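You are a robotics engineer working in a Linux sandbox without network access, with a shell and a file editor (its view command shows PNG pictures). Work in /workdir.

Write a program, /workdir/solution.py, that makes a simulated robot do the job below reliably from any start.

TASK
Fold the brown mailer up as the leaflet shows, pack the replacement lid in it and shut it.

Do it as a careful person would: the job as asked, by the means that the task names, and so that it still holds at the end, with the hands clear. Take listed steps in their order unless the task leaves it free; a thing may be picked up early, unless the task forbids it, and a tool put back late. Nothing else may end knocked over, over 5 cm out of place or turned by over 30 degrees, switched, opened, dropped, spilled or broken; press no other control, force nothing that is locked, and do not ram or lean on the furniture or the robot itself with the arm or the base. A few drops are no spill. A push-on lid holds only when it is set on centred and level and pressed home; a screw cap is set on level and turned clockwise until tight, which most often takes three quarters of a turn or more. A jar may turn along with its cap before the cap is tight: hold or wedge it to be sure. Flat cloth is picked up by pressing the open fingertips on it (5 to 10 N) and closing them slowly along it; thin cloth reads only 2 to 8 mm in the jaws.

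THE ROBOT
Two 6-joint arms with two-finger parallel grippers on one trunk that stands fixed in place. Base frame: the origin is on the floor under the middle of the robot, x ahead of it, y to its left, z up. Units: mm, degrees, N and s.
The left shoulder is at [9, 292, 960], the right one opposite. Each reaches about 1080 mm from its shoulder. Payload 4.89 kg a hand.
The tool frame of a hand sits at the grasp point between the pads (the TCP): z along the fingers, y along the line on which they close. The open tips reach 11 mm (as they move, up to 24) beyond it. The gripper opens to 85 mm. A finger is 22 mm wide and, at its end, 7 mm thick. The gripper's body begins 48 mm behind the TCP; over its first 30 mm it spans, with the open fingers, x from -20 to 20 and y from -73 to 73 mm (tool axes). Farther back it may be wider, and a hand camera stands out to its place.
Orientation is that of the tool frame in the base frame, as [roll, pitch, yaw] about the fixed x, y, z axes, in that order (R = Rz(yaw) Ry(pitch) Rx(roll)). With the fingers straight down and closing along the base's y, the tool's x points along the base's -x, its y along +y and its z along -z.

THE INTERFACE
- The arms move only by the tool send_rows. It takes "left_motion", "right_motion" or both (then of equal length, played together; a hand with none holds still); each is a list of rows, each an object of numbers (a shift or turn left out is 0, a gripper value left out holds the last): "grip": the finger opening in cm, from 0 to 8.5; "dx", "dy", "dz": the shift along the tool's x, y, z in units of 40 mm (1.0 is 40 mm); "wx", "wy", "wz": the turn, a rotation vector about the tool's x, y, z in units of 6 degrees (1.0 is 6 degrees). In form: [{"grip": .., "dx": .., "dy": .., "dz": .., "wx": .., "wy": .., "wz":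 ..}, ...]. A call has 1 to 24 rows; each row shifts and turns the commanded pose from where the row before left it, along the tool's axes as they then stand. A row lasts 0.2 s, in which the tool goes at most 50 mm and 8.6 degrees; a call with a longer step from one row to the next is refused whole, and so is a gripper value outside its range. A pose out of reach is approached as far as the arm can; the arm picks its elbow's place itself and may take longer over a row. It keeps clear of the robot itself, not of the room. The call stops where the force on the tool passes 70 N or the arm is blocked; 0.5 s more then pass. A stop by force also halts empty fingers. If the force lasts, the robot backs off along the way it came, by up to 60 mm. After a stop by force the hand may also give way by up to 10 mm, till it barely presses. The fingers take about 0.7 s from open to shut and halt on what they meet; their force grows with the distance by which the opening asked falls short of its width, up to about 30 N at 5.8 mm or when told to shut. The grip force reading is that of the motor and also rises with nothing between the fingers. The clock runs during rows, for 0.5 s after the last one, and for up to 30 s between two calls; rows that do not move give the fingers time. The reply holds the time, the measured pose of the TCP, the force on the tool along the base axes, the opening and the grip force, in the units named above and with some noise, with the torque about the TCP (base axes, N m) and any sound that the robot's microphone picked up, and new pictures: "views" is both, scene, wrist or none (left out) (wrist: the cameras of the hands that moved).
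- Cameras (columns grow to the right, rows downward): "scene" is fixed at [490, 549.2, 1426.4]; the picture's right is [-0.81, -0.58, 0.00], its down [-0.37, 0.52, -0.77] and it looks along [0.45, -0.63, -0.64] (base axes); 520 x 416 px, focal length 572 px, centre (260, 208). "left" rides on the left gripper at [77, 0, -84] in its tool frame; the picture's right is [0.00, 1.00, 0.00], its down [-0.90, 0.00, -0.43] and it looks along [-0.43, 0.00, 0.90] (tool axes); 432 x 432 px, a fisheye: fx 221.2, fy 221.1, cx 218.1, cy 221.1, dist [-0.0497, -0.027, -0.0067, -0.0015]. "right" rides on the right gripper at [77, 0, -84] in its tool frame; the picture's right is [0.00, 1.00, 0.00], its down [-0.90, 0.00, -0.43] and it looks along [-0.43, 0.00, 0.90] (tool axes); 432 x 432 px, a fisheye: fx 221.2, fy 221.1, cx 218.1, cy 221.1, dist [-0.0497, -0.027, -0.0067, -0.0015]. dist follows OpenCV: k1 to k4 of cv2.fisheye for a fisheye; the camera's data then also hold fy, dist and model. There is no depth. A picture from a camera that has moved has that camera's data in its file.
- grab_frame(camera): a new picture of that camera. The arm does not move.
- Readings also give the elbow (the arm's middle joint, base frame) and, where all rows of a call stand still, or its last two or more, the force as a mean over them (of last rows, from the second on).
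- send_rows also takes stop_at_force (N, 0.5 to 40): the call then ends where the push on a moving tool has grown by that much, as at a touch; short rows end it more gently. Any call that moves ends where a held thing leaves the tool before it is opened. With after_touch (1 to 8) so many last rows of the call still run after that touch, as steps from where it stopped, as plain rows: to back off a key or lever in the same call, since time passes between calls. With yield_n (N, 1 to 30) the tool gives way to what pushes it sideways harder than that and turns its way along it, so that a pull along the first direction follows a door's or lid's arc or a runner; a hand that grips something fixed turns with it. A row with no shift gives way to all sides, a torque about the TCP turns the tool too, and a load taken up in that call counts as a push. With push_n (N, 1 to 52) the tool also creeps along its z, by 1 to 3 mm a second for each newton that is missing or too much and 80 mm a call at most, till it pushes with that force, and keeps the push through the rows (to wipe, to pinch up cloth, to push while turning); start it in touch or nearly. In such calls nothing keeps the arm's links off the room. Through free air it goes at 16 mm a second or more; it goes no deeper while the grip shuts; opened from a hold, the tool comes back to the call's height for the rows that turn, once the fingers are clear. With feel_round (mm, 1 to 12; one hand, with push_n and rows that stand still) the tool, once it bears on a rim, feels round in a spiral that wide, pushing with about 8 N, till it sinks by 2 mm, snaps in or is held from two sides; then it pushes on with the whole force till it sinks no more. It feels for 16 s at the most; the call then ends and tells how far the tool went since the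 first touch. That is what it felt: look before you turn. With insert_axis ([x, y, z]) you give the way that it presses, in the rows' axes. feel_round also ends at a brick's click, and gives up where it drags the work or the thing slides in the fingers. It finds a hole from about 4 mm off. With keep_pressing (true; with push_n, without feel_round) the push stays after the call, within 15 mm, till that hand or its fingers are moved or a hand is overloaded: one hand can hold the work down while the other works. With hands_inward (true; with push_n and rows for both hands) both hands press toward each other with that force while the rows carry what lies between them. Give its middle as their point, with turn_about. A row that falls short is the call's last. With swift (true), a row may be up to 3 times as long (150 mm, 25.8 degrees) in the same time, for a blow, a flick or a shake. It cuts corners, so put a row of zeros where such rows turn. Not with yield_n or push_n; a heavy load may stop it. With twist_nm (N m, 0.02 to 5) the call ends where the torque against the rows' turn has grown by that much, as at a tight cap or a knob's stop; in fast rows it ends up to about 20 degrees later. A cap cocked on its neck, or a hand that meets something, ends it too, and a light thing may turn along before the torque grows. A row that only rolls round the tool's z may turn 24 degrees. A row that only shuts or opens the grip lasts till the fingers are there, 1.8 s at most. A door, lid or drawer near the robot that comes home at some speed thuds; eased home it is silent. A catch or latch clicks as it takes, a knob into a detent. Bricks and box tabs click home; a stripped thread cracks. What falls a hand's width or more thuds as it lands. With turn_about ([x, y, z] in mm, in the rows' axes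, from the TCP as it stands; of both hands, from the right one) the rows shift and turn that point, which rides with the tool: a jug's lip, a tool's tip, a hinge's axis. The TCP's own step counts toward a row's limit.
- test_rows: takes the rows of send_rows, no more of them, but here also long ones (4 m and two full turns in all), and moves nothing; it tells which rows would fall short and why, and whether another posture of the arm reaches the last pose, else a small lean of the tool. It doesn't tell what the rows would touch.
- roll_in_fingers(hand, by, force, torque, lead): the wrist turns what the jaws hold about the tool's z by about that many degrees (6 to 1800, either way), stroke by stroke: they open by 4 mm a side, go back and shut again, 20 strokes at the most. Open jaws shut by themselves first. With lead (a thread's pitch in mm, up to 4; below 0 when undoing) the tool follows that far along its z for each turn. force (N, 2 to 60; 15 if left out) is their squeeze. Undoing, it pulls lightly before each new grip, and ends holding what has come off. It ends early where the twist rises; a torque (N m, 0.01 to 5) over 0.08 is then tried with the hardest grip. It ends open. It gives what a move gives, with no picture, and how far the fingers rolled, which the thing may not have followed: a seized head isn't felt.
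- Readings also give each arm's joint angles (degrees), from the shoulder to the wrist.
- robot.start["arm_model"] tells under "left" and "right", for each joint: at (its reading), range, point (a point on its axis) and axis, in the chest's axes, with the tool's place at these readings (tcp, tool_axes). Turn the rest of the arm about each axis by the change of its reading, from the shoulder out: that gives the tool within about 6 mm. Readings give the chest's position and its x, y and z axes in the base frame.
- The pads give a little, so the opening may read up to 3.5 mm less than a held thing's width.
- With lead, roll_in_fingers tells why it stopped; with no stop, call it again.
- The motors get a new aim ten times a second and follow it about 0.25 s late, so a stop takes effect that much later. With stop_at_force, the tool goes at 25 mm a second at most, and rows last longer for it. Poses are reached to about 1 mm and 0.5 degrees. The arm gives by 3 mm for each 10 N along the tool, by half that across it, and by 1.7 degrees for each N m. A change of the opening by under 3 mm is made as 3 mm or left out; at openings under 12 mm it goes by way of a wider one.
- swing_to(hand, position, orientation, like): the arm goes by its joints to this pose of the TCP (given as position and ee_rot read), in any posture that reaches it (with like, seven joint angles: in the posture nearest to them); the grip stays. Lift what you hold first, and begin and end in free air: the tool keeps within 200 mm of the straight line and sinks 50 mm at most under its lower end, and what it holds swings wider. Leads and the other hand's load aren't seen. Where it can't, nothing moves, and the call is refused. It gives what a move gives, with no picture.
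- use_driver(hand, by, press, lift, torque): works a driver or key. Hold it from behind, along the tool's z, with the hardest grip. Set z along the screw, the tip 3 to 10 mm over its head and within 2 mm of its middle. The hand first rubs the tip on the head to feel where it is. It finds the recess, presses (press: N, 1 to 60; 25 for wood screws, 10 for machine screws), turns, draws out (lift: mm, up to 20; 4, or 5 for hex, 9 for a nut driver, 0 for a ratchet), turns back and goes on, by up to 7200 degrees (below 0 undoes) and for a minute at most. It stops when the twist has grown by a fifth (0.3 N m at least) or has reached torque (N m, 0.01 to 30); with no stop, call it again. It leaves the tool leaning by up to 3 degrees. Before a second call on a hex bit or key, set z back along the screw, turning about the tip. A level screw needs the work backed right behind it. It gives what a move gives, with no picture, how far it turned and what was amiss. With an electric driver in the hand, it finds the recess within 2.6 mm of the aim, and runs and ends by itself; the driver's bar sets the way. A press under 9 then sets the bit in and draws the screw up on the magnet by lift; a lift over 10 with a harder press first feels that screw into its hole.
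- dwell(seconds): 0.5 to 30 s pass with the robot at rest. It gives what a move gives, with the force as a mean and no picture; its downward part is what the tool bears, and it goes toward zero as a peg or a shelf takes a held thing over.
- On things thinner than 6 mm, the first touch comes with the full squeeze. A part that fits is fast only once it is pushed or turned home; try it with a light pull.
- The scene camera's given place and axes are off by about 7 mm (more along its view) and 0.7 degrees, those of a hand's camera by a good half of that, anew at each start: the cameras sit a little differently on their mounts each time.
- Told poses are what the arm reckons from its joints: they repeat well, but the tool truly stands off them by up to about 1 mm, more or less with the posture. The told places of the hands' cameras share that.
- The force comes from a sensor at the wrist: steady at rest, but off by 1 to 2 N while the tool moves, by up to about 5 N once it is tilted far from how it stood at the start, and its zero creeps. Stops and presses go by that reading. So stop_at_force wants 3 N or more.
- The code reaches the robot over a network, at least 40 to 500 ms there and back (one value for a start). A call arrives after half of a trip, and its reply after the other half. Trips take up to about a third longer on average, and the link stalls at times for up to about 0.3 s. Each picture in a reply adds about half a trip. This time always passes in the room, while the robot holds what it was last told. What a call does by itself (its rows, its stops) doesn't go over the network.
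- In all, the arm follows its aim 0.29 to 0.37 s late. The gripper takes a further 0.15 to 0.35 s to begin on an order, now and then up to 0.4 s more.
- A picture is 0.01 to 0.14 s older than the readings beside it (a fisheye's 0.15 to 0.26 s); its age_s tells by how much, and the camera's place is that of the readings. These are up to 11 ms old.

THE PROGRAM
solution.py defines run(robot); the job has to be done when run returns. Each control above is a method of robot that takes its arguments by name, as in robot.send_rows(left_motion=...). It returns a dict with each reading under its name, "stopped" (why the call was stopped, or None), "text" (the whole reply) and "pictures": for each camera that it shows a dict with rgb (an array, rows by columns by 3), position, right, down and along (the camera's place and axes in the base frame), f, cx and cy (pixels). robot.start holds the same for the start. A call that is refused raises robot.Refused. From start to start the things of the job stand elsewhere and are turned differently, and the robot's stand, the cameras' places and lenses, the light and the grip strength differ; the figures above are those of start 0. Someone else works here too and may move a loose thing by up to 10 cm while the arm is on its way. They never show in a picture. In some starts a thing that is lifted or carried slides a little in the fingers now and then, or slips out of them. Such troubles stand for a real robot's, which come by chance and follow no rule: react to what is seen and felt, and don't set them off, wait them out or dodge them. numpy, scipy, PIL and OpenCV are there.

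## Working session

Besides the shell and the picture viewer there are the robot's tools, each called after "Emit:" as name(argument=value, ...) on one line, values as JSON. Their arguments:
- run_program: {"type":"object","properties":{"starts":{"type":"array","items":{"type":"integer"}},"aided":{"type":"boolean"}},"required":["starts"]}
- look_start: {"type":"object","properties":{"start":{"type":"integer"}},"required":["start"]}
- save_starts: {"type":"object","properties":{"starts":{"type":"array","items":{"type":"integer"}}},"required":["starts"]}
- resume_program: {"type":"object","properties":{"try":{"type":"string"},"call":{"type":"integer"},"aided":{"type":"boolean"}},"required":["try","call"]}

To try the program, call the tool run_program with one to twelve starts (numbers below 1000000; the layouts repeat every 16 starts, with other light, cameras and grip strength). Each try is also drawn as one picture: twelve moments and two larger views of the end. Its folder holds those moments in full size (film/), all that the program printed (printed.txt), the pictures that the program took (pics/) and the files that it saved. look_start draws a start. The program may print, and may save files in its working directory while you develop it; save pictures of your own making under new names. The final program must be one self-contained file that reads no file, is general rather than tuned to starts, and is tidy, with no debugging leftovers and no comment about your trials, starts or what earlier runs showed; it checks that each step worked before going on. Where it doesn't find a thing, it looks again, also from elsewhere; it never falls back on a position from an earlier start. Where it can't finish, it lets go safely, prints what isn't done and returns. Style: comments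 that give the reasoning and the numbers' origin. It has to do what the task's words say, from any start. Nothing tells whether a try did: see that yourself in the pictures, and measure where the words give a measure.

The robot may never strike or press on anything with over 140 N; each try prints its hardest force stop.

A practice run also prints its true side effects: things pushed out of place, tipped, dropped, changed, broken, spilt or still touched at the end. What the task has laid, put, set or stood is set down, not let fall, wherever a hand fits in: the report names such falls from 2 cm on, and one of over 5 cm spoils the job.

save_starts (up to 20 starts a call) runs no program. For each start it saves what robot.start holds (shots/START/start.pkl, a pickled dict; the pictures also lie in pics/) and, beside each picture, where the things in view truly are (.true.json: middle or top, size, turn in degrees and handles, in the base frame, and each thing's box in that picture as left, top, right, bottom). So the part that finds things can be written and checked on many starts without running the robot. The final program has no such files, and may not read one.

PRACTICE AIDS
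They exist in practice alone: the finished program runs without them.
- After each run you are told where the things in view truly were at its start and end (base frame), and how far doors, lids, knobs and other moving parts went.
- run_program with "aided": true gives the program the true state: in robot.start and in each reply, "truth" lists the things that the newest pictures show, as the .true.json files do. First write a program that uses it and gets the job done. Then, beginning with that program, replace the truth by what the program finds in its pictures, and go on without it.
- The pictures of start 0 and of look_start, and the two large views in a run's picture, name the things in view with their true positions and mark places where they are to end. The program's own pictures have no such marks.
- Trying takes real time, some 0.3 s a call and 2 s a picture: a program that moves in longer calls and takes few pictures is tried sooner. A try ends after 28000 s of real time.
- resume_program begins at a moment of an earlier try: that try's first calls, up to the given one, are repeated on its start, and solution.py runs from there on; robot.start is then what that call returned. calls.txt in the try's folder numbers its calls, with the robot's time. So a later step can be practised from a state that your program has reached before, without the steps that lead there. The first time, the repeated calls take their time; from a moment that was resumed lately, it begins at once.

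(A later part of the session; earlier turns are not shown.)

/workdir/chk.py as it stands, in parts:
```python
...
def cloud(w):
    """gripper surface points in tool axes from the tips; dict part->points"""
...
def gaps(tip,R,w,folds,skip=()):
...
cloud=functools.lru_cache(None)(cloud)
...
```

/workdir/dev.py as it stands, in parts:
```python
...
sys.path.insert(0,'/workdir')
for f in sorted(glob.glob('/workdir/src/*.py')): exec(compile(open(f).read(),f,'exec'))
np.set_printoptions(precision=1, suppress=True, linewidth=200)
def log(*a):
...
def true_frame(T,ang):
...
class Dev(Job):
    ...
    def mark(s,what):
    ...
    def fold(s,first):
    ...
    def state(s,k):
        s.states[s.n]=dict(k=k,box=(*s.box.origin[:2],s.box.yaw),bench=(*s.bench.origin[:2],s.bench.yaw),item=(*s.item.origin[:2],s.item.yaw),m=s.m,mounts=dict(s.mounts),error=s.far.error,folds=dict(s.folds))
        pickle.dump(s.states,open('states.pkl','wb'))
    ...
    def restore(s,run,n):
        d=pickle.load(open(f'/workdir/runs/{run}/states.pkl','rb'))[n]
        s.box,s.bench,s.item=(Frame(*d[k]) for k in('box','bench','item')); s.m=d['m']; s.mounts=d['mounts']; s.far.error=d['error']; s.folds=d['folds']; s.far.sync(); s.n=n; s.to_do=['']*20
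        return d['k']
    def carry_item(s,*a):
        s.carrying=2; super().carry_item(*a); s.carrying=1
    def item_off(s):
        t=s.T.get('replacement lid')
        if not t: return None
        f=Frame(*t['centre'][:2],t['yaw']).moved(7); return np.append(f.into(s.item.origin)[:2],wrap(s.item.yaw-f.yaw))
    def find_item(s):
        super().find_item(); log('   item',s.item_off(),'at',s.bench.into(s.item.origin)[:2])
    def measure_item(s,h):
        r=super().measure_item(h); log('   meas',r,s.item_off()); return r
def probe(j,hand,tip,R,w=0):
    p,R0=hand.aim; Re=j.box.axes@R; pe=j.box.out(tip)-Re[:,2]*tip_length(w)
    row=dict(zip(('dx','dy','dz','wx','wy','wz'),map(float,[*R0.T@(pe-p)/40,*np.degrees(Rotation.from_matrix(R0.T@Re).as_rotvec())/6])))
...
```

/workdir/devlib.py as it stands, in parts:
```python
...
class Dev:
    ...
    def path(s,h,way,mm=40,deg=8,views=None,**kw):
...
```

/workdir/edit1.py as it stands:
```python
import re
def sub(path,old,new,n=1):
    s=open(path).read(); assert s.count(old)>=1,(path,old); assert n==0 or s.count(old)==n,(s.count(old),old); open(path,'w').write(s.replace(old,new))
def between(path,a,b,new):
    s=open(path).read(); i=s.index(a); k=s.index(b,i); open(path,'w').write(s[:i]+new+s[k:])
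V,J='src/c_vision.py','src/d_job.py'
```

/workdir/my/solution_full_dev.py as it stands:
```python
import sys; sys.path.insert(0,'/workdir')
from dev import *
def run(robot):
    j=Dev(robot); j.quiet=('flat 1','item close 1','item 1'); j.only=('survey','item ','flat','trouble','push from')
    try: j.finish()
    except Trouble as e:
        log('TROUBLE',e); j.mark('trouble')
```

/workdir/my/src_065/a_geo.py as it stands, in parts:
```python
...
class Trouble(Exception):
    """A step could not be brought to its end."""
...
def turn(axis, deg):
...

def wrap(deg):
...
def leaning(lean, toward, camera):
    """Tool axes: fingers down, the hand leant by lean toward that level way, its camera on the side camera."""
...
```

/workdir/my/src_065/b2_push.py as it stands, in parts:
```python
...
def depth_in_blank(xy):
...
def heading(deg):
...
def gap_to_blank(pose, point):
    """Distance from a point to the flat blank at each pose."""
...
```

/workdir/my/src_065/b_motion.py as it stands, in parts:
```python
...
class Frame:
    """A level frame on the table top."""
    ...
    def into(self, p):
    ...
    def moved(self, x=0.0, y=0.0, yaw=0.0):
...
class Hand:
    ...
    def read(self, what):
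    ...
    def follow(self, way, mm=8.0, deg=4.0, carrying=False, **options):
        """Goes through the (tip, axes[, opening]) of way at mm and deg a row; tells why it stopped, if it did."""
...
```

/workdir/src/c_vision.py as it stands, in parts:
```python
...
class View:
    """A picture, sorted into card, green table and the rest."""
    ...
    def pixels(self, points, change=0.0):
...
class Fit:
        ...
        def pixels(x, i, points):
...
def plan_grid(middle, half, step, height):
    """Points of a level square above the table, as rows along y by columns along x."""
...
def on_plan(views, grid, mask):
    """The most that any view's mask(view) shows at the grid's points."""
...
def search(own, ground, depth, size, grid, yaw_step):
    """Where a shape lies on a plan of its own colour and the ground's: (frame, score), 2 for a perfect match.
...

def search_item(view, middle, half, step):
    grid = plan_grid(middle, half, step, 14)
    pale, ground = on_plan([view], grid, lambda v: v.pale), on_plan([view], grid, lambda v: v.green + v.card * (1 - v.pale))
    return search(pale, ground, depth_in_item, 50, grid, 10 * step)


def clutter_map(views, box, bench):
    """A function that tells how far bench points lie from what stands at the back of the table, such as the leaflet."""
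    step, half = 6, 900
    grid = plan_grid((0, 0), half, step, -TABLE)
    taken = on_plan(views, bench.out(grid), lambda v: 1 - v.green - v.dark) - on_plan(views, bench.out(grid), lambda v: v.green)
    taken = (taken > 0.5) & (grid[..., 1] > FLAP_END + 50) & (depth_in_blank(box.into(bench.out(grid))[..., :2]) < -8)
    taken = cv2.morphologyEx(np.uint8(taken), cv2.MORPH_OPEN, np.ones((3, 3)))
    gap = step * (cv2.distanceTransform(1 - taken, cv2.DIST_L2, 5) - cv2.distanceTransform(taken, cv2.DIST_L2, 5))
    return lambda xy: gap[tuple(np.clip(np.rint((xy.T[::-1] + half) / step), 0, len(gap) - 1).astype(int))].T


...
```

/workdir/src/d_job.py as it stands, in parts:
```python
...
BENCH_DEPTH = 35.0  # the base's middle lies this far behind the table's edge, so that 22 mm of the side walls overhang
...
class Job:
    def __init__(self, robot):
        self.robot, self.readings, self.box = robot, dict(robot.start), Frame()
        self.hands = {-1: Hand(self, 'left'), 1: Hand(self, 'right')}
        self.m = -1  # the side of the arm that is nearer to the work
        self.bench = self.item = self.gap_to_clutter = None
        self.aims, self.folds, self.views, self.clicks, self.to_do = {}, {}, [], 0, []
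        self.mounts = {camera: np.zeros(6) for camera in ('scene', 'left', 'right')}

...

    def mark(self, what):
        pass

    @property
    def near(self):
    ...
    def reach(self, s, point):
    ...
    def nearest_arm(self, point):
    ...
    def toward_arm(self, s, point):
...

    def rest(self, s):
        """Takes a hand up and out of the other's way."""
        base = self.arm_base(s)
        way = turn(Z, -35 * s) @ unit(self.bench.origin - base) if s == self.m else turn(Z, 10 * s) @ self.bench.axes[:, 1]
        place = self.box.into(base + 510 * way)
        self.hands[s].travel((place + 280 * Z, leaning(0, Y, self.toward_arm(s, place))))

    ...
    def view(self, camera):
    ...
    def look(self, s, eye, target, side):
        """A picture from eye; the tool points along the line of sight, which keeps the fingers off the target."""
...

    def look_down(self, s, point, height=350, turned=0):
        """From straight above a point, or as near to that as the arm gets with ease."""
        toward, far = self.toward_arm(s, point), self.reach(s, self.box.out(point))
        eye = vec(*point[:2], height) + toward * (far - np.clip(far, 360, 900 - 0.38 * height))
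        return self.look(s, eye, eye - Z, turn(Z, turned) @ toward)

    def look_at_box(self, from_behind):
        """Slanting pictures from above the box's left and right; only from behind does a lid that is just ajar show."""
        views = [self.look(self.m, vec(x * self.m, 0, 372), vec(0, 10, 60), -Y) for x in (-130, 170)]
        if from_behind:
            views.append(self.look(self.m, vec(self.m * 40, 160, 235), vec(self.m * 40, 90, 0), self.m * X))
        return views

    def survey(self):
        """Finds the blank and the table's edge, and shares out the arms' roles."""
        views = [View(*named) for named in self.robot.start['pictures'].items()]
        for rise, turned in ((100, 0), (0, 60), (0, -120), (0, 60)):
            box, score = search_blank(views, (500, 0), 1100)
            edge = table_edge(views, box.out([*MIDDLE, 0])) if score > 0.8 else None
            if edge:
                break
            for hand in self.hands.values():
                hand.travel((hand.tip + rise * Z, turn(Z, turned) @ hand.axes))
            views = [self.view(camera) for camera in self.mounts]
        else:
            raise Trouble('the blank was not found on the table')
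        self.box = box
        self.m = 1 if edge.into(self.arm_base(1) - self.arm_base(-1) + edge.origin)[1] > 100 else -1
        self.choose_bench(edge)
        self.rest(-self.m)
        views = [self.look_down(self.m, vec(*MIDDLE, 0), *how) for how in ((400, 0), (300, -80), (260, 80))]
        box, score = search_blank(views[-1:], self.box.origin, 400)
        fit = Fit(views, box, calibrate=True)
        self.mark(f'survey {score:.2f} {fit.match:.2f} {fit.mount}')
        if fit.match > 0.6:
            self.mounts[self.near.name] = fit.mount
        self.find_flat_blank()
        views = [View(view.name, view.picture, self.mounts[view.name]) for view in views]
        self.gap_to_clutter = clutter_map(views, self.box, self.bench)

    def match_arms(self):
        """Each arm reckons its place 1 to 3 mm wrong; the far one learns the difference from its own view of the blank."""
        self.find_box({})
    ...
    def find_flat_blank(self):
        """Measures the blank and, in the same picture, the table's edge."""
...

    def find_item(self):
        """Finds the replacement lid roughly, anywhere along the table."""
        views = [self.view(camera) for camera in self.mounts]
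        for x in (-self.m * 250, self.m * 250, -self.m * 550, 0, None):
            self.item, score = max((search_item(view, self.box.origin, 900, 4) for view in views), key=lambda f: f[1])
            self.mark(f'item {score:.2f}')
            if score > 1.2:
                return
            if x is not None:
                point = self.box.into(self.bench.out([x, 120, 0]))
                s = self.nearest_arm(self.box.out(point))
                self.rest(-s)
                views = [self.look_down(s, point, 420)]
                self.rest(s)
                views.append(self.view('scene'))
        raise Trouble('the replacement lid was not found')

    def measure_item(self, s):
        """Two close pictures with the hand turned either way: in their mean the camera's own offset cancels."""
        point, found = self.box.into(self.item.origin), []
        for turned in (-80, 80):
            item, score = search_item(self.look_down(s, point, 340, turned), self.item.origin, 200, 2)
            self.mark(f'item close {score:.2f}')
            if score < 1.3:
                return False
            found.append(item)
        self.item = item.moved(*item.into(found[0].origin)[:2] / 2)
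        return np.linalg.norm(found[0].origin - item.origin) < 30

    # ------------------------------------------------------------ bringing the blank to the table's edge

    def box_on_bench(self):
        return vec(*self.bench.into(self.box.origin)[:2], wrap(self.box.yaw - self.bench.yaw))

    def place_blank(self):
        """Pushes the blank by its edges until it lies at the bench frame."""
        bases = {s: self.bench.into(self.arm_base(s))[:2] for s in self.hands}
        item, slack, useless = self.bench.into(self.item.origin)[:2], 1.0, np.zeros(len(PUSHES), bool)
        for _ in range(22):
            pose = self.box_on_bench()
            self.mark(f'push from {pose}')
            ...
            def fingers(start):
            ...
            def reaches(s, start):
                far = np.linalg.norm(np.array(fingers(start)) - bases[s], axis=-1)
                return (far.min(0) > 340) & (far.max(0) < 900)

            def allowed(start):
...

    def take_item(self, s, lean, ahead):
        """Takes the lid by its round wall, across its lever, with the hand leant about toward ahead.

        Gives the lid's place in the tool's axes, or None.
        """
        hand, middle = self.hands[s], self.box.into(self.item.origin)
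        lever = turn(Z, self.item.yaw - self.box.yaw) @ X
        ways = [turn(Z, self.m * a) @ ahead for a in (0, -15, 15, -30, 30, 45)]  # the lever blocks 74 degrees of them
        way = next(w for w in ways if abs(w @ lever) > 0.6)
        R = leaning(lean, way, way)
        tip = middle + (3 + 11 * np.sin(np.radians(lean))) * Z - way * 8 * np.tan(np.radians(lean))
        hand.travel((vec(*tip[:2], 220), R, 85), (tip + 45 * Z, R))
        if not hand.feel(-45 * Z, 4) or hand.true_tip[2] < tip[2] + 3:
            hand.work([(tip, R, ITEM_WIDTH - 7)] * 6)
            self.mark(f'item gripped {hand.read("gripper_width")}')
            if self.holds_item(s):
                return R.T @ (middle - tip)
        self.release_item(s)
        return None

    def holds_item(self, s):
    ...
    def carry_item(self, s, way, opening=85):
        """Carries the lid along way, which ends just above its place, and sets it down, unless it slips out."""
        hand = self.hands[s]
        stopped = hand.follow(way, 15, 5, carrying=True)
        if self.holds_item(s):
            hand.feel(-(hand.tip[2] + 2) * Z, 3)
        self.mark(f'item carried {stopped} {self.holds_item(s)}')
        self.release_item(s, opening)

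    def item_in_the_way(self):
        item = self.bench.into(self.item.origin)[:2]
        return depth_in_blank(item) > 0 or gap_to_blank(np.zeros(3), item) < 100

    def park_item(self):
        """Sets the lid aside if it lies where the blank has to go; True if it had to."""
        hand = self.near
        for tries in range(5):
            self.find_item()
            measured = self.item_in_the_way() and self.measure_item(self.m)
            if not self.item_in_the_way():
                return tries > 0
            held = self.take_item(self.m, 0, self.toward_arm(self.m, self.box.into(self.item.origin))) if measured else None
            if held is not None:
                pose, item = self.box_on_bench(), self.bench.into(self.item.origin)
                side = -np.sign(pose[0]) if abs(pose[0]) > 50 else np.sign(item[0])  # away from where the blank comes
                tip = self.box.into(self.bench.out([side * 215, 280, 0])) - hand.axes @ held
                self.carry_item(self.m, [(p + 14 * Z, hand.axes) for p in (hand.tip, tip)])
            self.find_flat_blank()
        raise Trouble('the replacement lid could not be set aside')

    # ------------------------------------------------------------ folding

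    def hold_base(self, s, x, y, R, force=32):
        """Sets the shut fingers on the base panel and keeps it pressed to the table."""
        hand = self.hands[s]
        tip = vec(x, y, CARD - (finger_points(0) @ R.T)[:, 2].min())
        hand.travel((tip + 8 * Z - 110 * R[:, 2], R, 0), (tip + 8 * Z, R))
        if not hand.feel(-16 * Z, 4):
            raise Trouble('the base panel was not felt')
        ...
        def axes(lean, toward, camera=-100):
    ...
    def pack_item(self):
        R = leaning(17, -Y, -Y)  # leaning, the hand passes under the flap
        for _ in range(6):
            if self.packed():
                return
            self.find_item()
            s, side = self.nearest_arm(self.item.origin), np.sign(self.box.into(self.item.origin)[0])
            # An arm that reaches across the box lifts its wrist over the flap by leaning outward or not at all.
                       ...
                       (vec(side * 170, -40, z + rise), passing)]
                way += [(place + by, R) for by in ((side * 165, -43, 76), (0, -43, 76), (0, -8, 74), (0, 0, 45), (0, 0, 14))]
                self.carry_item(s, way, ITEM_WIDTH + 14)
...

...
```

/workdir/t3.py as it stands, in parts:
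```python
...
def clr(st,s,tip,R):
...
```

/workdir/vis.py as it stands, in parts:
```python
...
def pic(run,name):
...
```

View /workdir/my/a.png

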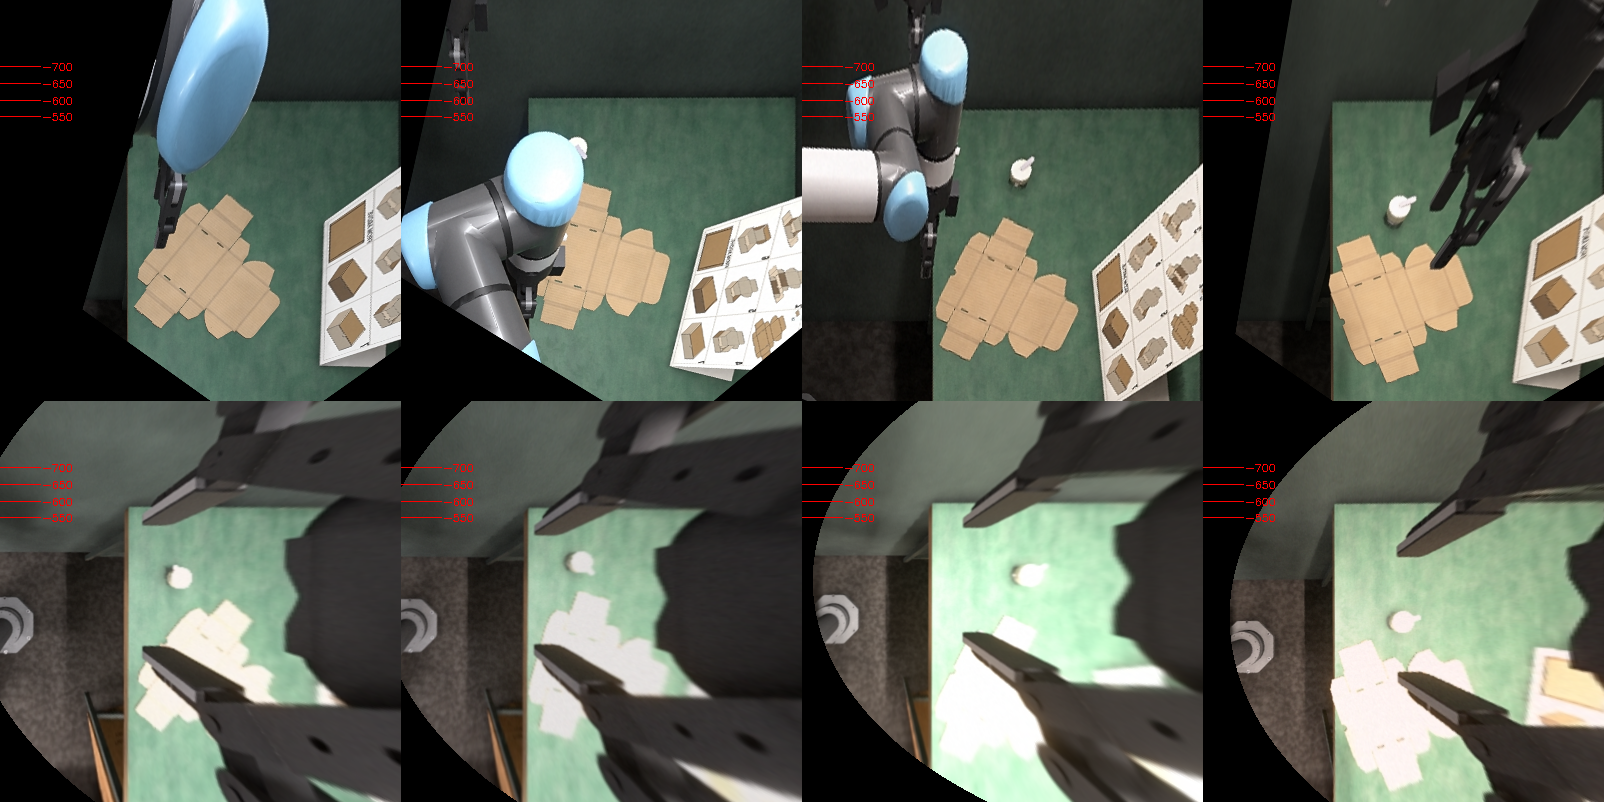

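```bash
cd /workdir && cat > t5.py <<'E'
from t3 import *
WX={'A':855,'B':358,'C':345}
def wall(st,s,tip,R,w=85):
    A=arm(st,s,tip,R,w,(0,36,0))
    if A is None or 'caps' not in A or not A['ok']: return -99
    b=STANDS[st]
    hand=(tip+np.vstack(list(cloud(w).values()))@R.T)[:,0].max()
    return min(WX[st]-hand,min(WX[st]-max(b.into(a)[0],b.into(c)[0])-r for a,c,r,n in A['caps'] if n not in('fing','link','cam')))
def q7(st,s,tip,R):
    A=arm(st,s,tip,R,85,(0,36,0)); return A and A.get('q7',999)
if __name__=='__main__':
  angs=(-180,-165,-150,-135,-120,-105,-90,-75,-60,-45,-30)
  for st,s,pts in (('A',1,[(450,70),(660,70),(630,200),(720,70),(760,150),(300,100)]),('C',-1,[(215,244),(233,130),(260,60),(280,200),(180,100),(150,250)])):
    print(st,'way  ',' '.join('%9d'%a for a in angs))
    for x,y in pts:
        o=[]
        for a in angs:
            w=vec(*heading(a),0); R=leaning(17,w,w); tip=vec(x,y,6)
            o.append('%4.0f/%4.0f'%(min(wall(st,s,tip,R),wall(st,s,tip+[0,0,214],R)),clr(st,s,tip,R)[0]))
        print((x,y),' '.join(o))
E
python3 t5.py
```

```text
A way        -180      -165      -150      -135      -120      -105       -90       -75       -60       -45       -30
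(450, 70)  143/ 227  140/ 230  136/ 241  131/ 259  125/ 281  118/ 308  112/ 320  106/ 328  101/ 337   97/ 344   93/ 349
(660, 70)   65/ 436   64/ 439   60/ 450   55/ 468   48/ 491   40/ 509   26/ 524   11/ 537   -3/ 545  -15/ 552  -25/ 558
(630, 200)   78/ 429   77/ 424   73/ 429   68/ 442   61/ 460   53/ 476   44/ 492   31/ 509   16/ 524    3/ 534   -7/ 541
(720, 70)   35/ 496   34/ 499   28/ 510   19/ 528    7/ 541   -6/ 555  -21/ 571  -36/ 587  -49/ 603  -62/ 612  -72/ 617
(760, 150)   -0/ 538   -2/ 540   -8/ 547  -17/ 558  -29/ 572  -43/ 588  -58/ 604  -73/ 619  -88/ 620 -100/ 619 -111/ 619
(300, 100)  218/  88  214/  85  208/  94  200/ 111  192/ 133  183/ 159  175/ 173  166/ 182  159/ 190  153/ 197  149/ 203
C way        -180      -165      -150      -135      -120      -105       -90       -75       -60       -45       -30
(215, 244)  102/  59   99/  41   90/  27   76/  17   65/  15   59/  22   57/  35   48/  53   46/  73   26/  89    8/  89
(233, 130)   84/ -10   81/ -16   72/ -13   58/ -15   47/ -12   41/  -4   39/   8   30/  24   28/  43    8/  57  -10/  69
(260, 60)   57/ -11   54/ -18   45/ -21   31/ -21   20/ -17   14/  -9   12/   4    3/  21    1/  41  -19/  57  -37/  68
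(280, 200)   37/  44   34/  33   25/  30   11/  33    0/  42   -6/  51   -8/  59  -17/  62  -19/  65  -39/  65  -99/  58
(180, 100)  137/ -12  134/ -18  125/ -21  111/ -22  100/ -21   94/ -18   92/ -13   83/  -5   81/   8   61/  23   43/  40
(150, 250)  167/  61  164/  43  155/  28  141/  17  130/  12  124/  10  122/  10  113/  19  111/  35   91/  56   73/  76
```

```bash
cd /workdir && cat src/b2_push.py; grep -n "def pic" -A8 vis.py; ls runs/073_start17/pics | head -24 | tr '\n' ' '
cat > t6.py <<'E'
from vis import *
import os
def ends(views,bench):
    grid=np.mgrid[-1000:1001:5,0:251:10,0:1].T[0]
    lit=on_plan(views,bench.out(grid),lambda v:v.green*(v.rgb[...,1]>0.72*np.median(v.rgb[...,1][v.green>0])))
    x=grid[0,(lit>0.5).sum(0)>=6,0]
    return x.min(),x.max()
for r in sorted(glob.glob('runs/07[03]_*')):
    run=os.path.basename(r); S=pickle.load(open(r+'/states.pkl','rb')); d=S[min(S)]; bench=Frame(*d['bench'])
    fs=sorted(glob.glob(r+'/pics/*_left.png'),key=lambda f:int(os.path.basename(f).split('_')[0]))
    names=[os.path.basename(f)[:-4] for f in fs[:4]]
    views=[View('left',pic(run,n)) for n in names]
    st=[View(c,pic(run,'000_'+c)) for c in('scene','right')]
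    print(run,names,ends(views[1:],bench),ends(st,bench),ends(st[:1],bench),ends(views+st,bench))
E
python3 t6.py
```

```text
# ---------------------------------------------------------------- sliding the flat blank

def depth_in_blank(xy):
    return np.max([depth_in(panel[3], xy) for panel in PANELS.values()], 0)


def outline_points(step):
    """Points about step apart on the flat blank's outer edge, and the outward normals there."""
    points, normals = [], []
    for panel in PANELS.values():
        corners = np.array(panel[3], float)
        for a, b in zip(corners, np.roll(corners, -1, 0)):
            n = max(1, round(np.linalg.norm(b - a) / step))
            out = unit((b - a)[::-1] * [1, -1])
            out *= np.sign(out @ (a - corners.mean(0)))
            for p in a + np.outer((np.arange(n) + 0.5) / n, b - a):
                if depth_in_blank(p + 5 * out) < -1:
                    points.append(p)
                    normals.append(out)
    return np.array(points), np.array(normals)


RIM = outline_points(25)[0]
SHEET = np.mgrid[-219:220:6, -117:280:6].reshape(2, -1).T.astype(float)
SHEET = SHEET[depth_in_blank(SHEET) > -1]
MIDDLE = SHEET.mean(0)  # centre of weight, and so of the table's friction
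SPREAD = np.linalg.norm(SHEET - MIDDLE, axis=1).mean()  # friction's mean lever about that centre

# Places on straight edges where a fingertip has room: x, y and the heading of the inward normal (right half).
_EDGES = [(0, FLAP_END, 270), (38, FLAP_END, 270), (108, 208.9, 251), (131.6, 182, 180), (143, 82, 180),
          (190, 52.1, 268), (214.7, 0, 180), (190, -52.1, 92), (143, -82, 180), (72, -114.8, 90), (30, -114.8, 90)]
EDGES = _EDGES + [(-x, y, 180 - a) for x, y, a in _EDGES[1:]]


def heading(deg):
    return np.stack([np.cos(np.radians(deg)), np.sin(np.radians(deg))], -1)


def carried(pose, xy):
    """Points xy of a body at the level pose (x, y, yaw); both broadcast."""
    c, s = np.moveaxis(heading(pose[..., 2]), -1, 0)
    return np.stack([pose[..., 0] + c * xy[..., 0] - s * xy[..., 1], pose[..., 1] + s * xy[..., 0] + c * xy[..., 1]], -1)


def chained(pose, step):
    return np.concatenate([carried(pose, step), (pose[..., 2] + step[..., 2])[..., None]], -1)


def slide(edge, skew, length):
    """The blank's step when a fingertip that sticks to an edge pushes it that far, skew degrees off the normal.

    Sliding friction lets a body shift along the force and spin by the torque over SPREAD squared.
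    """
    lever, force = vec(*edge[:2]) - MIDDLE, heading(edge[2] + skew)
    spin = (lever[0] * force[1] - lever[1] * force[0]) / SPREAD ** 2 + 1e-9
    angle = spin * length / np.linalg.norm(force + spin * vec(-lever[1], lever[0]))
    pivot = MIDDLE + vec(-force[1], force[0]) / spin
    return np.append(pivot - carried(vec(0, 0, np.degrees(angle)), pivot), np.degrees(angle))


# Skews stay well inside the 20 degrees at which a fingertip slips on card.
PUSHES = [(e, k, n) for e in EDGES for k in (-11, 0, 11) for n in (2, 4, 6, 9, 13, 18, 25, 35, 50, 70, 95, 125, 160)]
PUSH_STEPS = np.array([[slide(e, k, n * part) for part in (0.5, 1)] for e, k, n in PUSHES])
PUSH_POINTS = np.array([e[:2] for e, _, _ in PUSHES], float)


def off_goal(pose):
    """Distance from the working place; along the table's edge it matters least."""
    return np.sqrt((pose[..., 0] / 5) ** 2 + pose[..., 1] ** 2 + (2.7 * pose[..., 2]) ** 2)


def gap_to_blank(pose, point):
    """Distance from a point to the flat blank at each pose."""
    back = np.concatenate([np.zeros_like(pose[..., :2]), -pose[..., 2:]], -1)
    local = carried(back, point - pose[..., :2])
    return np.linalg.norm(local[..., None, :] - RIM, axis=-1).min(-1)


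def plan_push(pose, allowed):
    """The first of the up to three pushes that end nearest to the pose (0, 0, 0); allowed(pose) masks PUSHES."""
    best, beam = (np.inf, None), [(pose, None, 0.0)]
    for _ in range(3):
        found = []
        for start, first, spent in beam:
            ends = chained(start, PUSH_STEPS[:, 1])
            # A push is worth about 2 mm, and a tenth of its way goes wrong.
            cost = spent + 2 + 0.02 * np.array([n for _, _, n in PUSHES])
            total = np.where(allowed(start), off_goal(ends) + cost, np.inf)
            for edge in np.split(np.arange(len(PUSHES)), len(EDGES)):
                for i in edge[np.argsort(total[edge])[:3]]:
                    if np.isfinite(total[i]):
                        found.append((total[i], ends[i], i if first is None else first, cost[i]))
        found.sort(key=lambda f: f[0])
        if found and found[0][0] < best[0]:
            best = (found[0][0], found[0][2])
        beam = [f[1:] for f in found[:60]]
    return best[1]
25:def pic(run,name):
26-    d=json.load(open(f'runs/{run}/pics/{name}.json')); d={k:(np.array(v) if isinstance(v,list) else v) for k,v in d.items()}
27-    d['rgb']=cv2.imread(f'runs/{run}/pics/{name}.png')[...,::-1].copy(); return View(name.split('_')[1],d)
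28-def masks(v): return np.uint8(np.dstack([v.pale,v.green*.6,v.card])*255)
000_left.json 000_left.png 000_right.json 000_right.png 000_scene.json 000_scene.png 008_left.json 008_left.png 013_left.json 013_left.png 018_left.json 018_left.png 025_left.json 025_left.png 026_scene.json 026_scene.png 027_left.json 027_left.png 028_right.json 028_right.png 053_left.json 053_left.png 076_left.json 076_left.png Traceback (most recent call last):
  File "/workdir/t6.py", line 12, in <module>
    views=[View('left',pic(run,n)) for n in names]
           ~~~~^^^^^^^^^^^^^^^^^^^
  File "/workdir/src/c_vision.py", line 10, in __init__
    self.rgb = picture['rgb'].astype(np.float32)
               ~~~~~~~^^^^^^^
TypeError: 'View' object is not subscriptable
```

```bash
cd /workdir && sed -i "s/View('left',pic(run,n))/pic(run,n)/; s/View(c,pic(run,'000_'+c))/pic(run,'000_'+c)/" t6.py && python3 t6.py
```

```text
070_start24 ['000_left', '012_left', '016_left', '021_left'] (np.int64(-835), np.int64(355)) (np.int64(-610), np.int64(375)) (np.int64(-610), np.int64(330)) (np.int64(-835), np.int64(375))
070_start25 ['000_left', '010_left', '017_left', '024_left'] (np.int64(-860), np.int64(385)) (np.int64(-765), np.int64(370)) (np.int64(-765), np.int64(370)) (np.int64(-860), np.int64(385))
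070_start26 ['000_left', '012_left', '020_left', '026_left'] (np.int64(-330), np.int64(875)) (np.int64(-105), np.int64(885)) (np.int64(-105), np.int64(875)) (np.int64(-335), np.int64(885))
070_start30 ['000_left', '006_left', '013_left', '017_left'] (np.int64(-855), np.int64(380)) (np.int64(-795), np.int64(435)) (np.int64(-795), np.int64(435)) (np.int64(-855), np.int64(435))
073_start17 ['000_left', '008_left', '013_left', '018_left'] (np.int64(-375), np.int64(825)) (np.int64(-330), np.int64(1000)) (np.int64(-330), np.int64(1000)) (np.int64(-380), np.int64(1000))
073_start20 ['000_left', '009_left', '016_left', '021_left'] (np.int64(-835), np.int64(375)) (np.int64(-555), np.int64(380)) (np.int64(-555), np.int64(370)) (np.int64(-835), np.int64(380))
073_start22 ['000_left', '006_left', '010_left', '014_left'] (np.int64(-380), np.int64(850)) (np.int64(-120), np.int64(835)) (np.int64(-120), np.int64(810)) (np.int64(-380), np.int64(850))
073_start23 ['000_left', '008_left', '014_left', '021_left'] (np.int64(-840), np.int64(385)) (np.int64(-830), np.int64(385)) (np.int64(-830), np.int64(385)) (np.int64(-840), np.int64(390))
073_start27 ['000_left', '009_left', '013_left', '021_left'] (np.int64(-380), np.int64(830)) (np.int64(-165), np.int64(1000)) (np.int64(-140), np.int64(605)) (np.int64(-380), np.int64(1000))
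073_start45 ['000_left', '009_left', '014_left', '019_left'] (np.int64(-850), np.int64(375)) (np.int64(-525), np.int64(785)) (np.int64(-525), np.int64(365)) (np.int64(-850), np.int64(785))
```

```bash
cd /workdir && cat > t6.py <<'E'
from vis import *
import os
ims=[]
def ends(views,bench,th):
    grid=np.mgrid[-1000:1001:5,0:251:10,0:1].T[0]
    def lit(v):
        R,G,B=v.rgb.transpose(2,0,1); ex=G-R
        return np.float32(v.green*(ex>th*np.median(ex[v.green>0])))
    lit=on_plan(views,bench.out(grid),lit)
    x=grid[0,(lit>0.5).sum(0)>=8,0]
    return int(x.min()),int(x.max())
for r in sorted(glob.glob('runs/07[03]_*')):
    run=os.path.basename(r); S=pickle.load(open(r+'/states.pkl','rb')); d=S[min(S)]; bench=Frame(*d['bench'])
    fs=sorted(glob.glob(r+'/pics/*_left.png'),key=lambda f:int(os.path.basename(f).split('_')[0]))
    names=[os.path.basename(f)[:-4] for f in fs[:4]]
    views=[pic(run,n) for n in names]
    print(run,np.round(bench.origin[:2]),[ends(views[1:],bench,t) for t in(.5,.65,.8)])
    grid=np.mgrid[-1000:1001:5,-100:351:5,0:1].T[0][::-1]
    ims.append(np.hstack([v.at(v.rgb,v.pixels(bench.out(grid))) for v in views[1:]]).astype(np.uint8)[...,::-1])
cv2.imwrite('my/a.png',np.vstack(ims))
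E
python3 t6.py
```

```text
070_start24 [556. 330.] [(-830, 345), (-830, 345), (-825, 345)]
070_start25 [560. 326.] [(-855, 385), (-855, 380), (-850, 375)]
070_start26 [628. 247.] [(-330, 880), (-325, 875), (-325, 870)]
070_start30 [560. 325.] [(-855, 385), (-855, 380), (-850, 375)]
073_start17 [627. 245.] [(-370, 825), (-370, 825), (-365, 820)]
073_start20 [558. 328.] [(-835, 375), (-835, 370), (-825, 365)]
073_start22 [627. 248.] [(-375, 855), (-375, 850), (-370, 845)]
073_start23 [587. 368.] [(-840, 385), (-840, 385), (-835, 375)]
073_start27 [624. 248.] [(-375, 840), (-375, 835), (-375, 825)]
073_start45 [552. 327.] [(-850, 385), (-845, 380), (-840, 375)]
```

View /workdir/my/a.png

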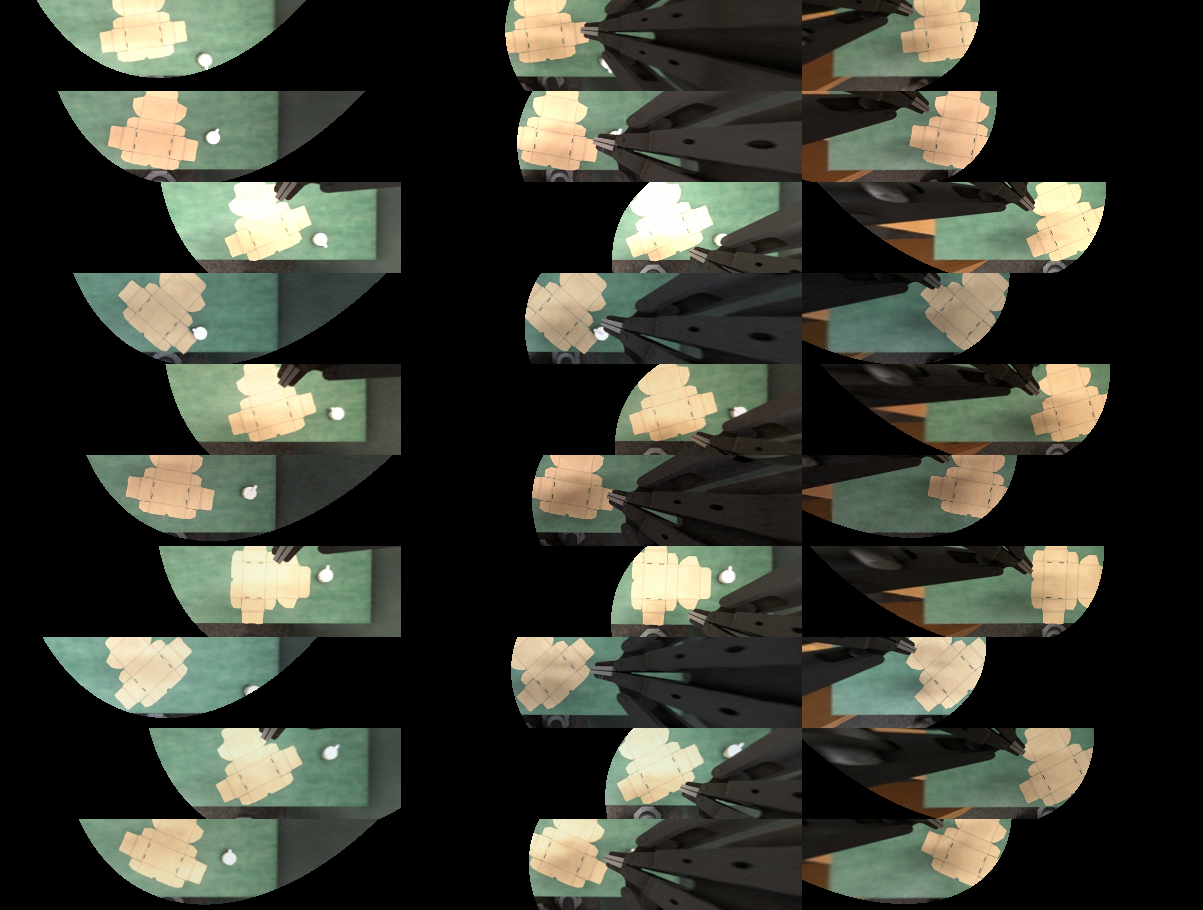

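```bash
cd /workdir && cp -r src my/src_073 && cat > e.py <<'E'
from edit1 import *
between(V,"def search_item(","def clutter_map(",'''def search_item(view, middle, half, step, possible=lambda points: True):
    grid = plan_grid(middle, half, step, 14)
    pale, ground = on_plan([view], grid, lambda v: v.pale), on_plan([view], grid, lambda v: v.green + v.card * (1 - v.pale))
    return search(pale * possible(grid), ground, depth_in_item, 50, grid, 10 * step)


def table_end(views, bench, side):
    """How far the table is seen to go on to that side of the bench; the greenish wall beyond it is much duller."""
    def vivid(view):
        excess = view.rgb[..., 1] - view.rgb[..., 0]
        return view.green * (excess > 0.65 * np.median(excess[view.green > 0]))

    grid = np.mgrid[0:1201:5, 0:251:10, 0:1].T[0]
    seen = (on_plan(views, bench.out(grid * [side, 1, 1]), vivid) > 0.5).sum(0) >= 8
    return grid[0, seen, 0].max(initial=300)


''')
sub(J,"self.bench = self.item = self.gap_to_clutter = None\n","self.bench = self.item = self.gap_to_clutter = None\n        self.table_end = np.inf  # from the bench, on the far arm's side\n")
sub(J,'''    def rest(self, s):''','''    def room(self, s, x):
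        """How much nearer hand s may go from that bench x to the table's end, where a wall may stand.

        The gripper is 75 mm to either side; the far arm's forearm runs 180 mm further out than its hand.
        """
        return self.table_end + self.m * x - (80 if s == self.m else 190)

    def rest(self, s):''')
between(J,"    def look_down(","    def look_at_box(",'''    def look_down(self, s, point, height=350, turned=0):
        """From straight above a point, or as near to that as the arm gets with ease."""
        toward, far = self.toward_arm(s, point), self.reach(s, self.box.out(point))
        eye, side = vec(*point[:2], height) + toward * (far - np.clip(far, 360, 900 - 0.38 * height)), turn(Z, turned) @ toward
        lacking = max(-self.room(s, self.bench.into(self.box.out(eye - 77 * side))[0]), 0)
        eye += lacking * self.m * self.bench.axes[:, 0] @ self.box.axes
        return self.look(s, eye, eye - Z, side)

''')
sub(J,'''        self.gap_to_clutter = clutter_map(views, self.box, self.bench)
''','''        self.gap_to_clutter = clutter_map(views, self.box, self.bench)
        self.table_end = table_end(views, self.bench, -self.m)
        self.mark(f'survey end {self.table_end}')
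''')
between(J,"    def find_item(","    # ------------------------------------------------------------ bringing",'''    def find_item(self):
        """Finds the replacement lid anywhere along the table; gives the arm that has then measured it from close by."""
        def possible(points):
            x, y, _ = np.moveaxis(self.bench.into(points), -1, 0)
            on_table = (y > -BENCH_DEPTH - 10) & (-self.m * x < self.table_end + 30)
            return on_table & np.all([np.linalg.norm(points - decoy, axis=-1) > 50 for decoy in decoys], 0)

        views = [self.view(camera) for camera in self.mounts]
        for x, turned in ((-200, 0), (250, 0), (-550, 60), (0, 60), (None, None)):
            decoys = []
            while len(decoys) < 3:
                self.item, score = max((search_item(view, self.box.origin, 900, 4, possible) for view in views),
                                       key=lambda found: found[1])
                self.mark(f'item {score:.2f}')
                if score < 1.2:
                    break
                s = self.nearest_arm(self.item.origin)
                if self.measure_item(s):
                    return s
                self.rest(s)
                decoys.append(self.item.origin)
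            if x is not None:
                point = self.box.into(self.bench.out([self.m * max(x, -self.table_end), 120, 0]))
                s = self.nearest_arm(self.box.out(point))
                views = [self.look_down(s, point, 420, turned)]
                self.rest(s)
                views.append(self.view('scene'))
        raise Trouble('the replacement lid was not found')

    def measure_item(self, s):
        """True if two close pictures agree on the lid's place; the fingers stay on the bench's side of it."""
        point, found = self.box.into(self.item.origin), []
        self.rest(-s)
        for turned in (80 * np.sign(self.bench.into(self.item.origin)[0]), 0):
            item, score = search_item(self.look_down(s, point, 340, turned), self.item.origin, 200, 2)
            self.mark(f'item close {score:.2f}')
            if score < 1.3:
                return False
            found.append(item)
        self.item = item.moved(*item.into(found[0].origin)[:2] / 2)
        return np.linalg.norm(found[0].origin - item.origin) < 20

''')
sub(J,'''                far = np.linalg.norm(np.array(fingers(start)) - bases[s], axis=-1)
                return (far.min(0) > 340) & (far.max(0) < 900)
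''','''                ends = np.array(fingers(start))
                far = np.linalg.norm(ends - bases[s], axis=-1)
                return ((far > 340) & (far < 900) & (self.room(s, ends[..., 0]) > 0)).all(0)
''')
between(J,"    def take_item(","        R = leaning(lean, way, way)",'''    def take_item(self, s, lean, ways):
        """Takes the lid by its round wall, with the hand leant toward the first of ways that the lever does not block.

        Gives the middle of its outline in the tool's axes, or None.
        """
        hand, middle = self.hands[s], self.box.into(self.item.origin)
        lever = turn(Z, self.item.yaw - self.box.yaw) @ -X
        way = next(w for w in ways if abs(w @ lever) > 0.6)  # it blocks 74 degrees of them
''')
sub(J,"return R.T @ (middle - tip)","return R.T @ (middle + 5 * lever - tip)")
sub(J,"        stopped = hand.follow(way, 15, 5, carrying=True)","        hand.follow(way, 15, 5, carrying=True)")
sub(J,"self.mark(f'item carried {stopped} {self.holds_item(s)}')","self.mark(f'item carried {self.holds_item(s)}')")
between(J,"    def item_in_the_way(","    # ------------------------------------------------------------ folding",'''    def park_item(self):
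        """Sets the lid aside if it lies where the blank has to go; True if it had to."""
        for tries in range(5):
            s = self.find_item()
            hand, item = self.hands[s], self.bench.into(self.item.origin)[:2]
            if depth_in_blank(item) < 0 and gap_to_blank(np.zeros(3), item) > 100:
                self.rest(s)
                return tries > 0
            ahead = self.toward_arm(s, self.box.into(self.item.origin))
            held = self.take_item(s, 0, [turn(Z, self.m * a) @ ahead for a in (0, -15, 15, -30, 30, 45)])
            if held is not None:
                x = self.box_on_bench()[0]
                side = -np.sign(x) if abs(x) > 50 else np.sign(item[0])  # away from where the blank comes
                tip = self.box.into(self.bench.out([side * 218, 283, 0])) - hand.axes @ held
                self.carry_item(s, [(p + 14 * Z, hand.axes) for p in (hand.tip, tip)])
            self.rest(s)
            self.find_flat_blank()
        raise Trouble('the replacement lid could not be set aside')

''')
between(J,"            self.find_item()\n            s, side = self.nearest_arm","                way += [(place",'''            s = self.find_item()
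            hand, side = self.hands[s], np.sign(self.box.into(self.item.origin)[0])
            if s != self.m:  # leaning inward keeps the far arm's forearm off the wall
                ways = -60, -75, -45, -90, -30, -105
            elif side != s:  # leaning outward lifts the wrist of an arm that reaches across the box over the flap
                ways = 30, 15, 45, 0, 60, -15
            else:
                ways = 0, 15, -15, 30, -30, -45
            held = self.take_item(s, 17, [turn(Z, -self.m * a) @ -Y for a in ways])
            if held is not None:
                # It is carried low, and over the table all the way; it comes in from the side, in front of the wing.
                (x, y, z), place = hand.tip, vec(0, -1, CARD) - R @ held
                rise, passing = (14, R) if side == s else (23, leaning(0, Y, -Y))
                way = [(vec(x, y, z + rise), hand.axes), (vec(side * np.clip(abs(x), 200, 300), y, z + rise), passing),
                       (vec(side * 170, -40, z + rise), passing)]
''')
E
python3 e.py && cat > t7.py <<'E'
from t3 import *
R=leaning(17,-Y,-Y); held=R.T@(-(3+11*np.sin(np.radians(17)))*Z+(-Y)*8*np.tan(np.radians(17)))
for y in(-6,-2,4,8):
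    place=vec(0,y,3)-R@held
    print(y,place,[(by,' '.join('%s-%s %.0f'%(p,n,g) for g,p,n in gaps(place+by,R,w,folds,('base',))[:1])) for by,w in(((0,-43,76),59),((0,-8,74),59),((0,0,45),59),((0,0,14),59),((0,0,0),73))])
E
python3 t7.py
```

```text
-6 [ 0.  -3.6  9.2] [((0, -43, 76), 'fing-front 22'), ((0, -8, 74), 'box-flap 13'), ((0, 0, 45), 'box-flap 13'), ((0, 0, 14), 'link-front 19'), ((0, 0, 0), 'link-front 15')]
-2 [0.  0.4 9.2] [((0, -43, 76), 'fing-front 22'), ((0, -8, 74), 'box-flap 9'), ((0, 0, 45), 'box-flap 10'), ((0, 0, 14), 'link-Lw 18'), ((0, 0, 0), 'link-Li 17')]
4 [0.  6.4 9.2] [((0, -43, 76), 'fing-front 24'), ((0, -8, 74), 'box-flap 4'), ((0, 0, 45), 'box-flap 4'), ((0, 0, 14), 'link-Lw 13'), ((0, 0, 0), 'link-Li 17')]
8 [ 0.  10.4  9.2] [((0, -43, 76), 'fing-front 25'), ((0, -8, 74), 'box-flap 1'), ((0, 0, 45), 'box-flap 1'), ((0, 0, 14), 'link-Lw 9'), ((0, 0, 0), 'link-Lw 15')]
```

```bash
cd /workdir && cat > e.py <<'E'
from edit1 import *
sub(J,"(0, -8, 74), (0, 0, 45), (0, 0, 14))]","(0, -12, 74), (0, -5, 45), (0, 0, 14))]")
sub(J,'''                views = [self.look_down(s, point, 420, turned)]
''','''                self.rest(-s)
                views = [self.look_down(s, point, 420, turned)]
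''')
D='dev.py'
sub(D,"super().find_item(); log('   item',s.item_off(),'at',s.bench.into(s.item.origin)[:2])","r=super().find_item(); log('   item',s.item_off(),'at',s.bench.into(s.item.origin)[:2]); return r")
sub(D,"r=super().measure_item(h); log('   meas',r,s.item_off()); return r","r=super().measure_item(h)\n        if not r: log('   meas',r,s.item_off())\n        return r")
sub(D,"m=s.m,mounts=dict(s.mounts),error","m=s.m,end=s.table_end,mounts=dict(s.mounts),error")
sub(D,"s.m=d['m'];","s.m=d['m']; s.table_end=d.get('end',830 if s.bench.yaw<-60 else 380);")
sub(D,"s.carrying=2; super().carry_item(*a); s.carrying=1","""s.carrying=2; super().carry_item(*a); s.carrying=1
    def pack_item(s):
        super().pack_item(); t=s.T['replacement lid']; f=true_frame(s.T,s.ang)
        log('   packed',f.into([*t['centre']])[:2],wrap(t['yaw']-f.yaw).round())""")
E
python3 e.py
cat > solution.py <<'E'
import sys; sys.path.insert(0,'/workdir')
from dev import *
def run(robot):
    j=Dev(robot); k=j.restore('073_start17',699)
    j.only=('survey','item ','flat','trouble','push from')
    try: j.fold(k)
    except Trouble as e:
        log('TROUBLE',e); j.mark('trouble')
E
```

```text
(no output)
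```

Emit:
resume_program(try="073_start17", call=699, aided=true)

```text
start 17: the program crashed; ended at 1480 s after 41 calls; force stops 0; side effects: none; picture: runs/074_start17/film.png
truly, at the start (base frame, mm): brown mailer middle [730.0, -118.0, 741.0], turned -74.0 degrees; replacement lid middle [732.0, -416.0, 756.0], turned -124.0 degrees; brown mailer inside top [734.0, -117.0, 743.0], turned -74.0 degrees; brown mailer left inner wall middle [679.0, 62.0, 741.0], turned to 0.0 degrees (shut 90.0, open 0.0); brown mailer left front ear middle [618.0, -30.0, 741.0], turned to -0.0 degrees (shut 90.0, open 0.0); brown mailer left wall top middle [688.0, 31.0, 741.0], turned to 0.0 degrees (shut 90.0, open 0.0); brown mailer left outer wall middle [697.0, 0.0, 741.0], turned to -0.0 degrees (shut 90.0, open 0.0); brown mailer left back ear middle [780.0, 16.0, 741.0], turned to 0.0 degrees (shut 90.0, open 0.0); brown mailer front wall middle [648.0, -141.0, 741.0], turned to 0.0 degrees (shut 90.0, open 0.0); brown mailer right front ear middle [680.0, -251.0, 741.0], turned to -0.0 degrees (shut 90.0, open 0.0); brown mailer back wall middle [812.0, -94.0, 741.0], turned to -0.0 degrees (shut 90.0, open 0.0); brown mailer left lid wing middle [866.0, 28.0, 741.0], turned to 0.0 degrees (shut 90.0, open 0.0); brown mailer right inner wall middle [781.0, -297.0, 741.0], turned to 0.0 degrees (shut 90.0, open 0.0); brown mailer right wall top middle [772.0, -267.0, 741.0], turned to 0.0 degrees (shut 90.0, open 0.0)
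truly, at the end (base frame, mm): brown mailer middle [661.0, 243.0, 741.0], turned -88.0 degrees; replacement lid middle [657.0, 247.0, 759.0], turned -46.0 degrees; brown mailer inside top [665.0, 243.0, 743.0], turned -88.0 degrees; brown mailer left lid wing middle [697.0, 324.0, 857.0], turned to 95.2 degrees (shut 90.0, open 0.0); brown mailer left wall top middle [658.0, 333.0, 799.0], turned to 92.0 degrees (shut 90.0, open 0.0); brown mailer left outer wall middle [658.0, 337.0, 771.0], turned to 89.5 degrees (shut 90.0, open 0.0); brown mailer left inner wall middle [659.0, 329.0, 771.0], turned to 87.3 degrees (shut 90.0, open 0.0); brown mailer tuck flap middle [705.0, 245.0, 925.0], turned to 53.9 degrees (shut 90.0, open 0.0); brown mailer lid middle [721.0, 245.0, 854.0], turned to -4.9 degrees (shut 90.0, open 0.0); brown mailer front wall middle [605.0, 241.0, 770.0], turned to 89.6 degrees (shut 90.0, open 0.0)
truly, parts that move: brown mailer left inner wall turns from 90 (shut) to 0 (open) degrees: 0 at the start, 0 to 109.5 on the way, 87.3 at the end; brown mailer left front ear turns from 90 (shut) to 0 (open) degrees: -0 at the start, -35 to 145 on the way, 89.5 at the end; brown mailer left wall top turns from 90 (shut) to 0 (open) degrees: 0 at the start, 0 to 99.6 on the way, 92 at the end; brown mailer left outer wall turns from 90 (shut) to 0 (open) degrees: -0 at the start, -0 to 90.4 on the way, 89.5 at the end; brown mailer left back ear turns from 90 (shut) to 0 (open) degrees: 0 at the start, -43.6 to 150.7 on the way, 89.5 at the end; brown mailer front wall turns from 90 (shut) to 0 (open) degrees: 0 at the start, 0 to 148.6 on the way, 89.6 at the end; brown mailer right front ear turns from 90 (shut) to 0 (open) degrees: -0 at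 the start, -35 to 151.3 on the way, 89.5 at the end; brown mailer back wall turns from 90 (shut) to 0 (open) degrees: -0 at the start, -0 to 150.7 on the way, 90.8 at the end
Traceback (most recent call last):
  File "solution.py", line 6, in run
    try: j.fold(k)
         ~~~~~~^^^
  File "/workdir/dev.py", line 82, in fold
    for st in s.plan()[first:]: s.carry_out(*st)
                                ~~~~~~~~~~~^^^^^
  File "/workdir/src/d_job.py", line 900, in carry_out
    step(*how)
    ~~~~^^^^^^
  File "/workdir/dev.py", line 96, in pack_item
    log('   packed',f.into([*t['centre']])[:2],wrap(t['yaw']-f.yaw).round())
                                               ^^^^^^^^^^^^^^^^^^^^^^^^^^
AttributeError: 'float' object has no attribute 'round'
```

```bash
cd /workdir && ./brief 1
```

```text
/workdir/runs/074_start17/
 {#703 item 1.65} {#710 item close 1.93} {#716 item close 1.93} {item [0.7 0.6 4. ] at [667.2 102.2]} {#720 item gripped 58.8} {#724 item carried True} {#740 item in box [np.float32(1.0), np.float32(1.0)]}
```

```bash
cd /workdir && sed -i "s/wrap(t\['yaw'\]-f.yaw).round()/round(wrap(t['yaw']-f.yaw))/" dev.py && cat > build <<'E'
#!/usr/bin/env python3
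# src/*.py -> my/solution_final.py (self-contained, without the development hooks); with an argument also -> solution.py
import glob,re,sys,shutil
s=''.join(open(f).read() for f in sorted(glob.glob('/workdir/src/*.py')))
s=s.replace("    def mark(self, what):\n        pass\n\n","")
s=re.sub(r'^ *self\.mark\(.*\)\n','',s,flags=re.M)
s=re.sub(r'^.*# DEV\n','',s,flags=re.M)
s=re.sub(r'\n{4,}','\n\n\n',s)
s=re.sub(r'(?<!\n)\n\n(# -{60,})',r'\n\n\n\1',s)
assert 'mark(' not in s
compile(s,'x','exec')
open('/workdir/my/solution_final.py','w').write(s)
if sys.argv[1:]: shutil.copy('/workdir/my/solution_final.py','/workdir/solution.py')
print(s.count('\n'),'lines; longest',max(map(len,s.split('\n'))))
E
chmod +x build; ./build; python3 -m pyflakes my/solution_final.py 2>&1 | head
cp my/solution_full_dev.py solution.py
```

```text
1538 lines; longest 141
python3.13: No module named pyflakes
```

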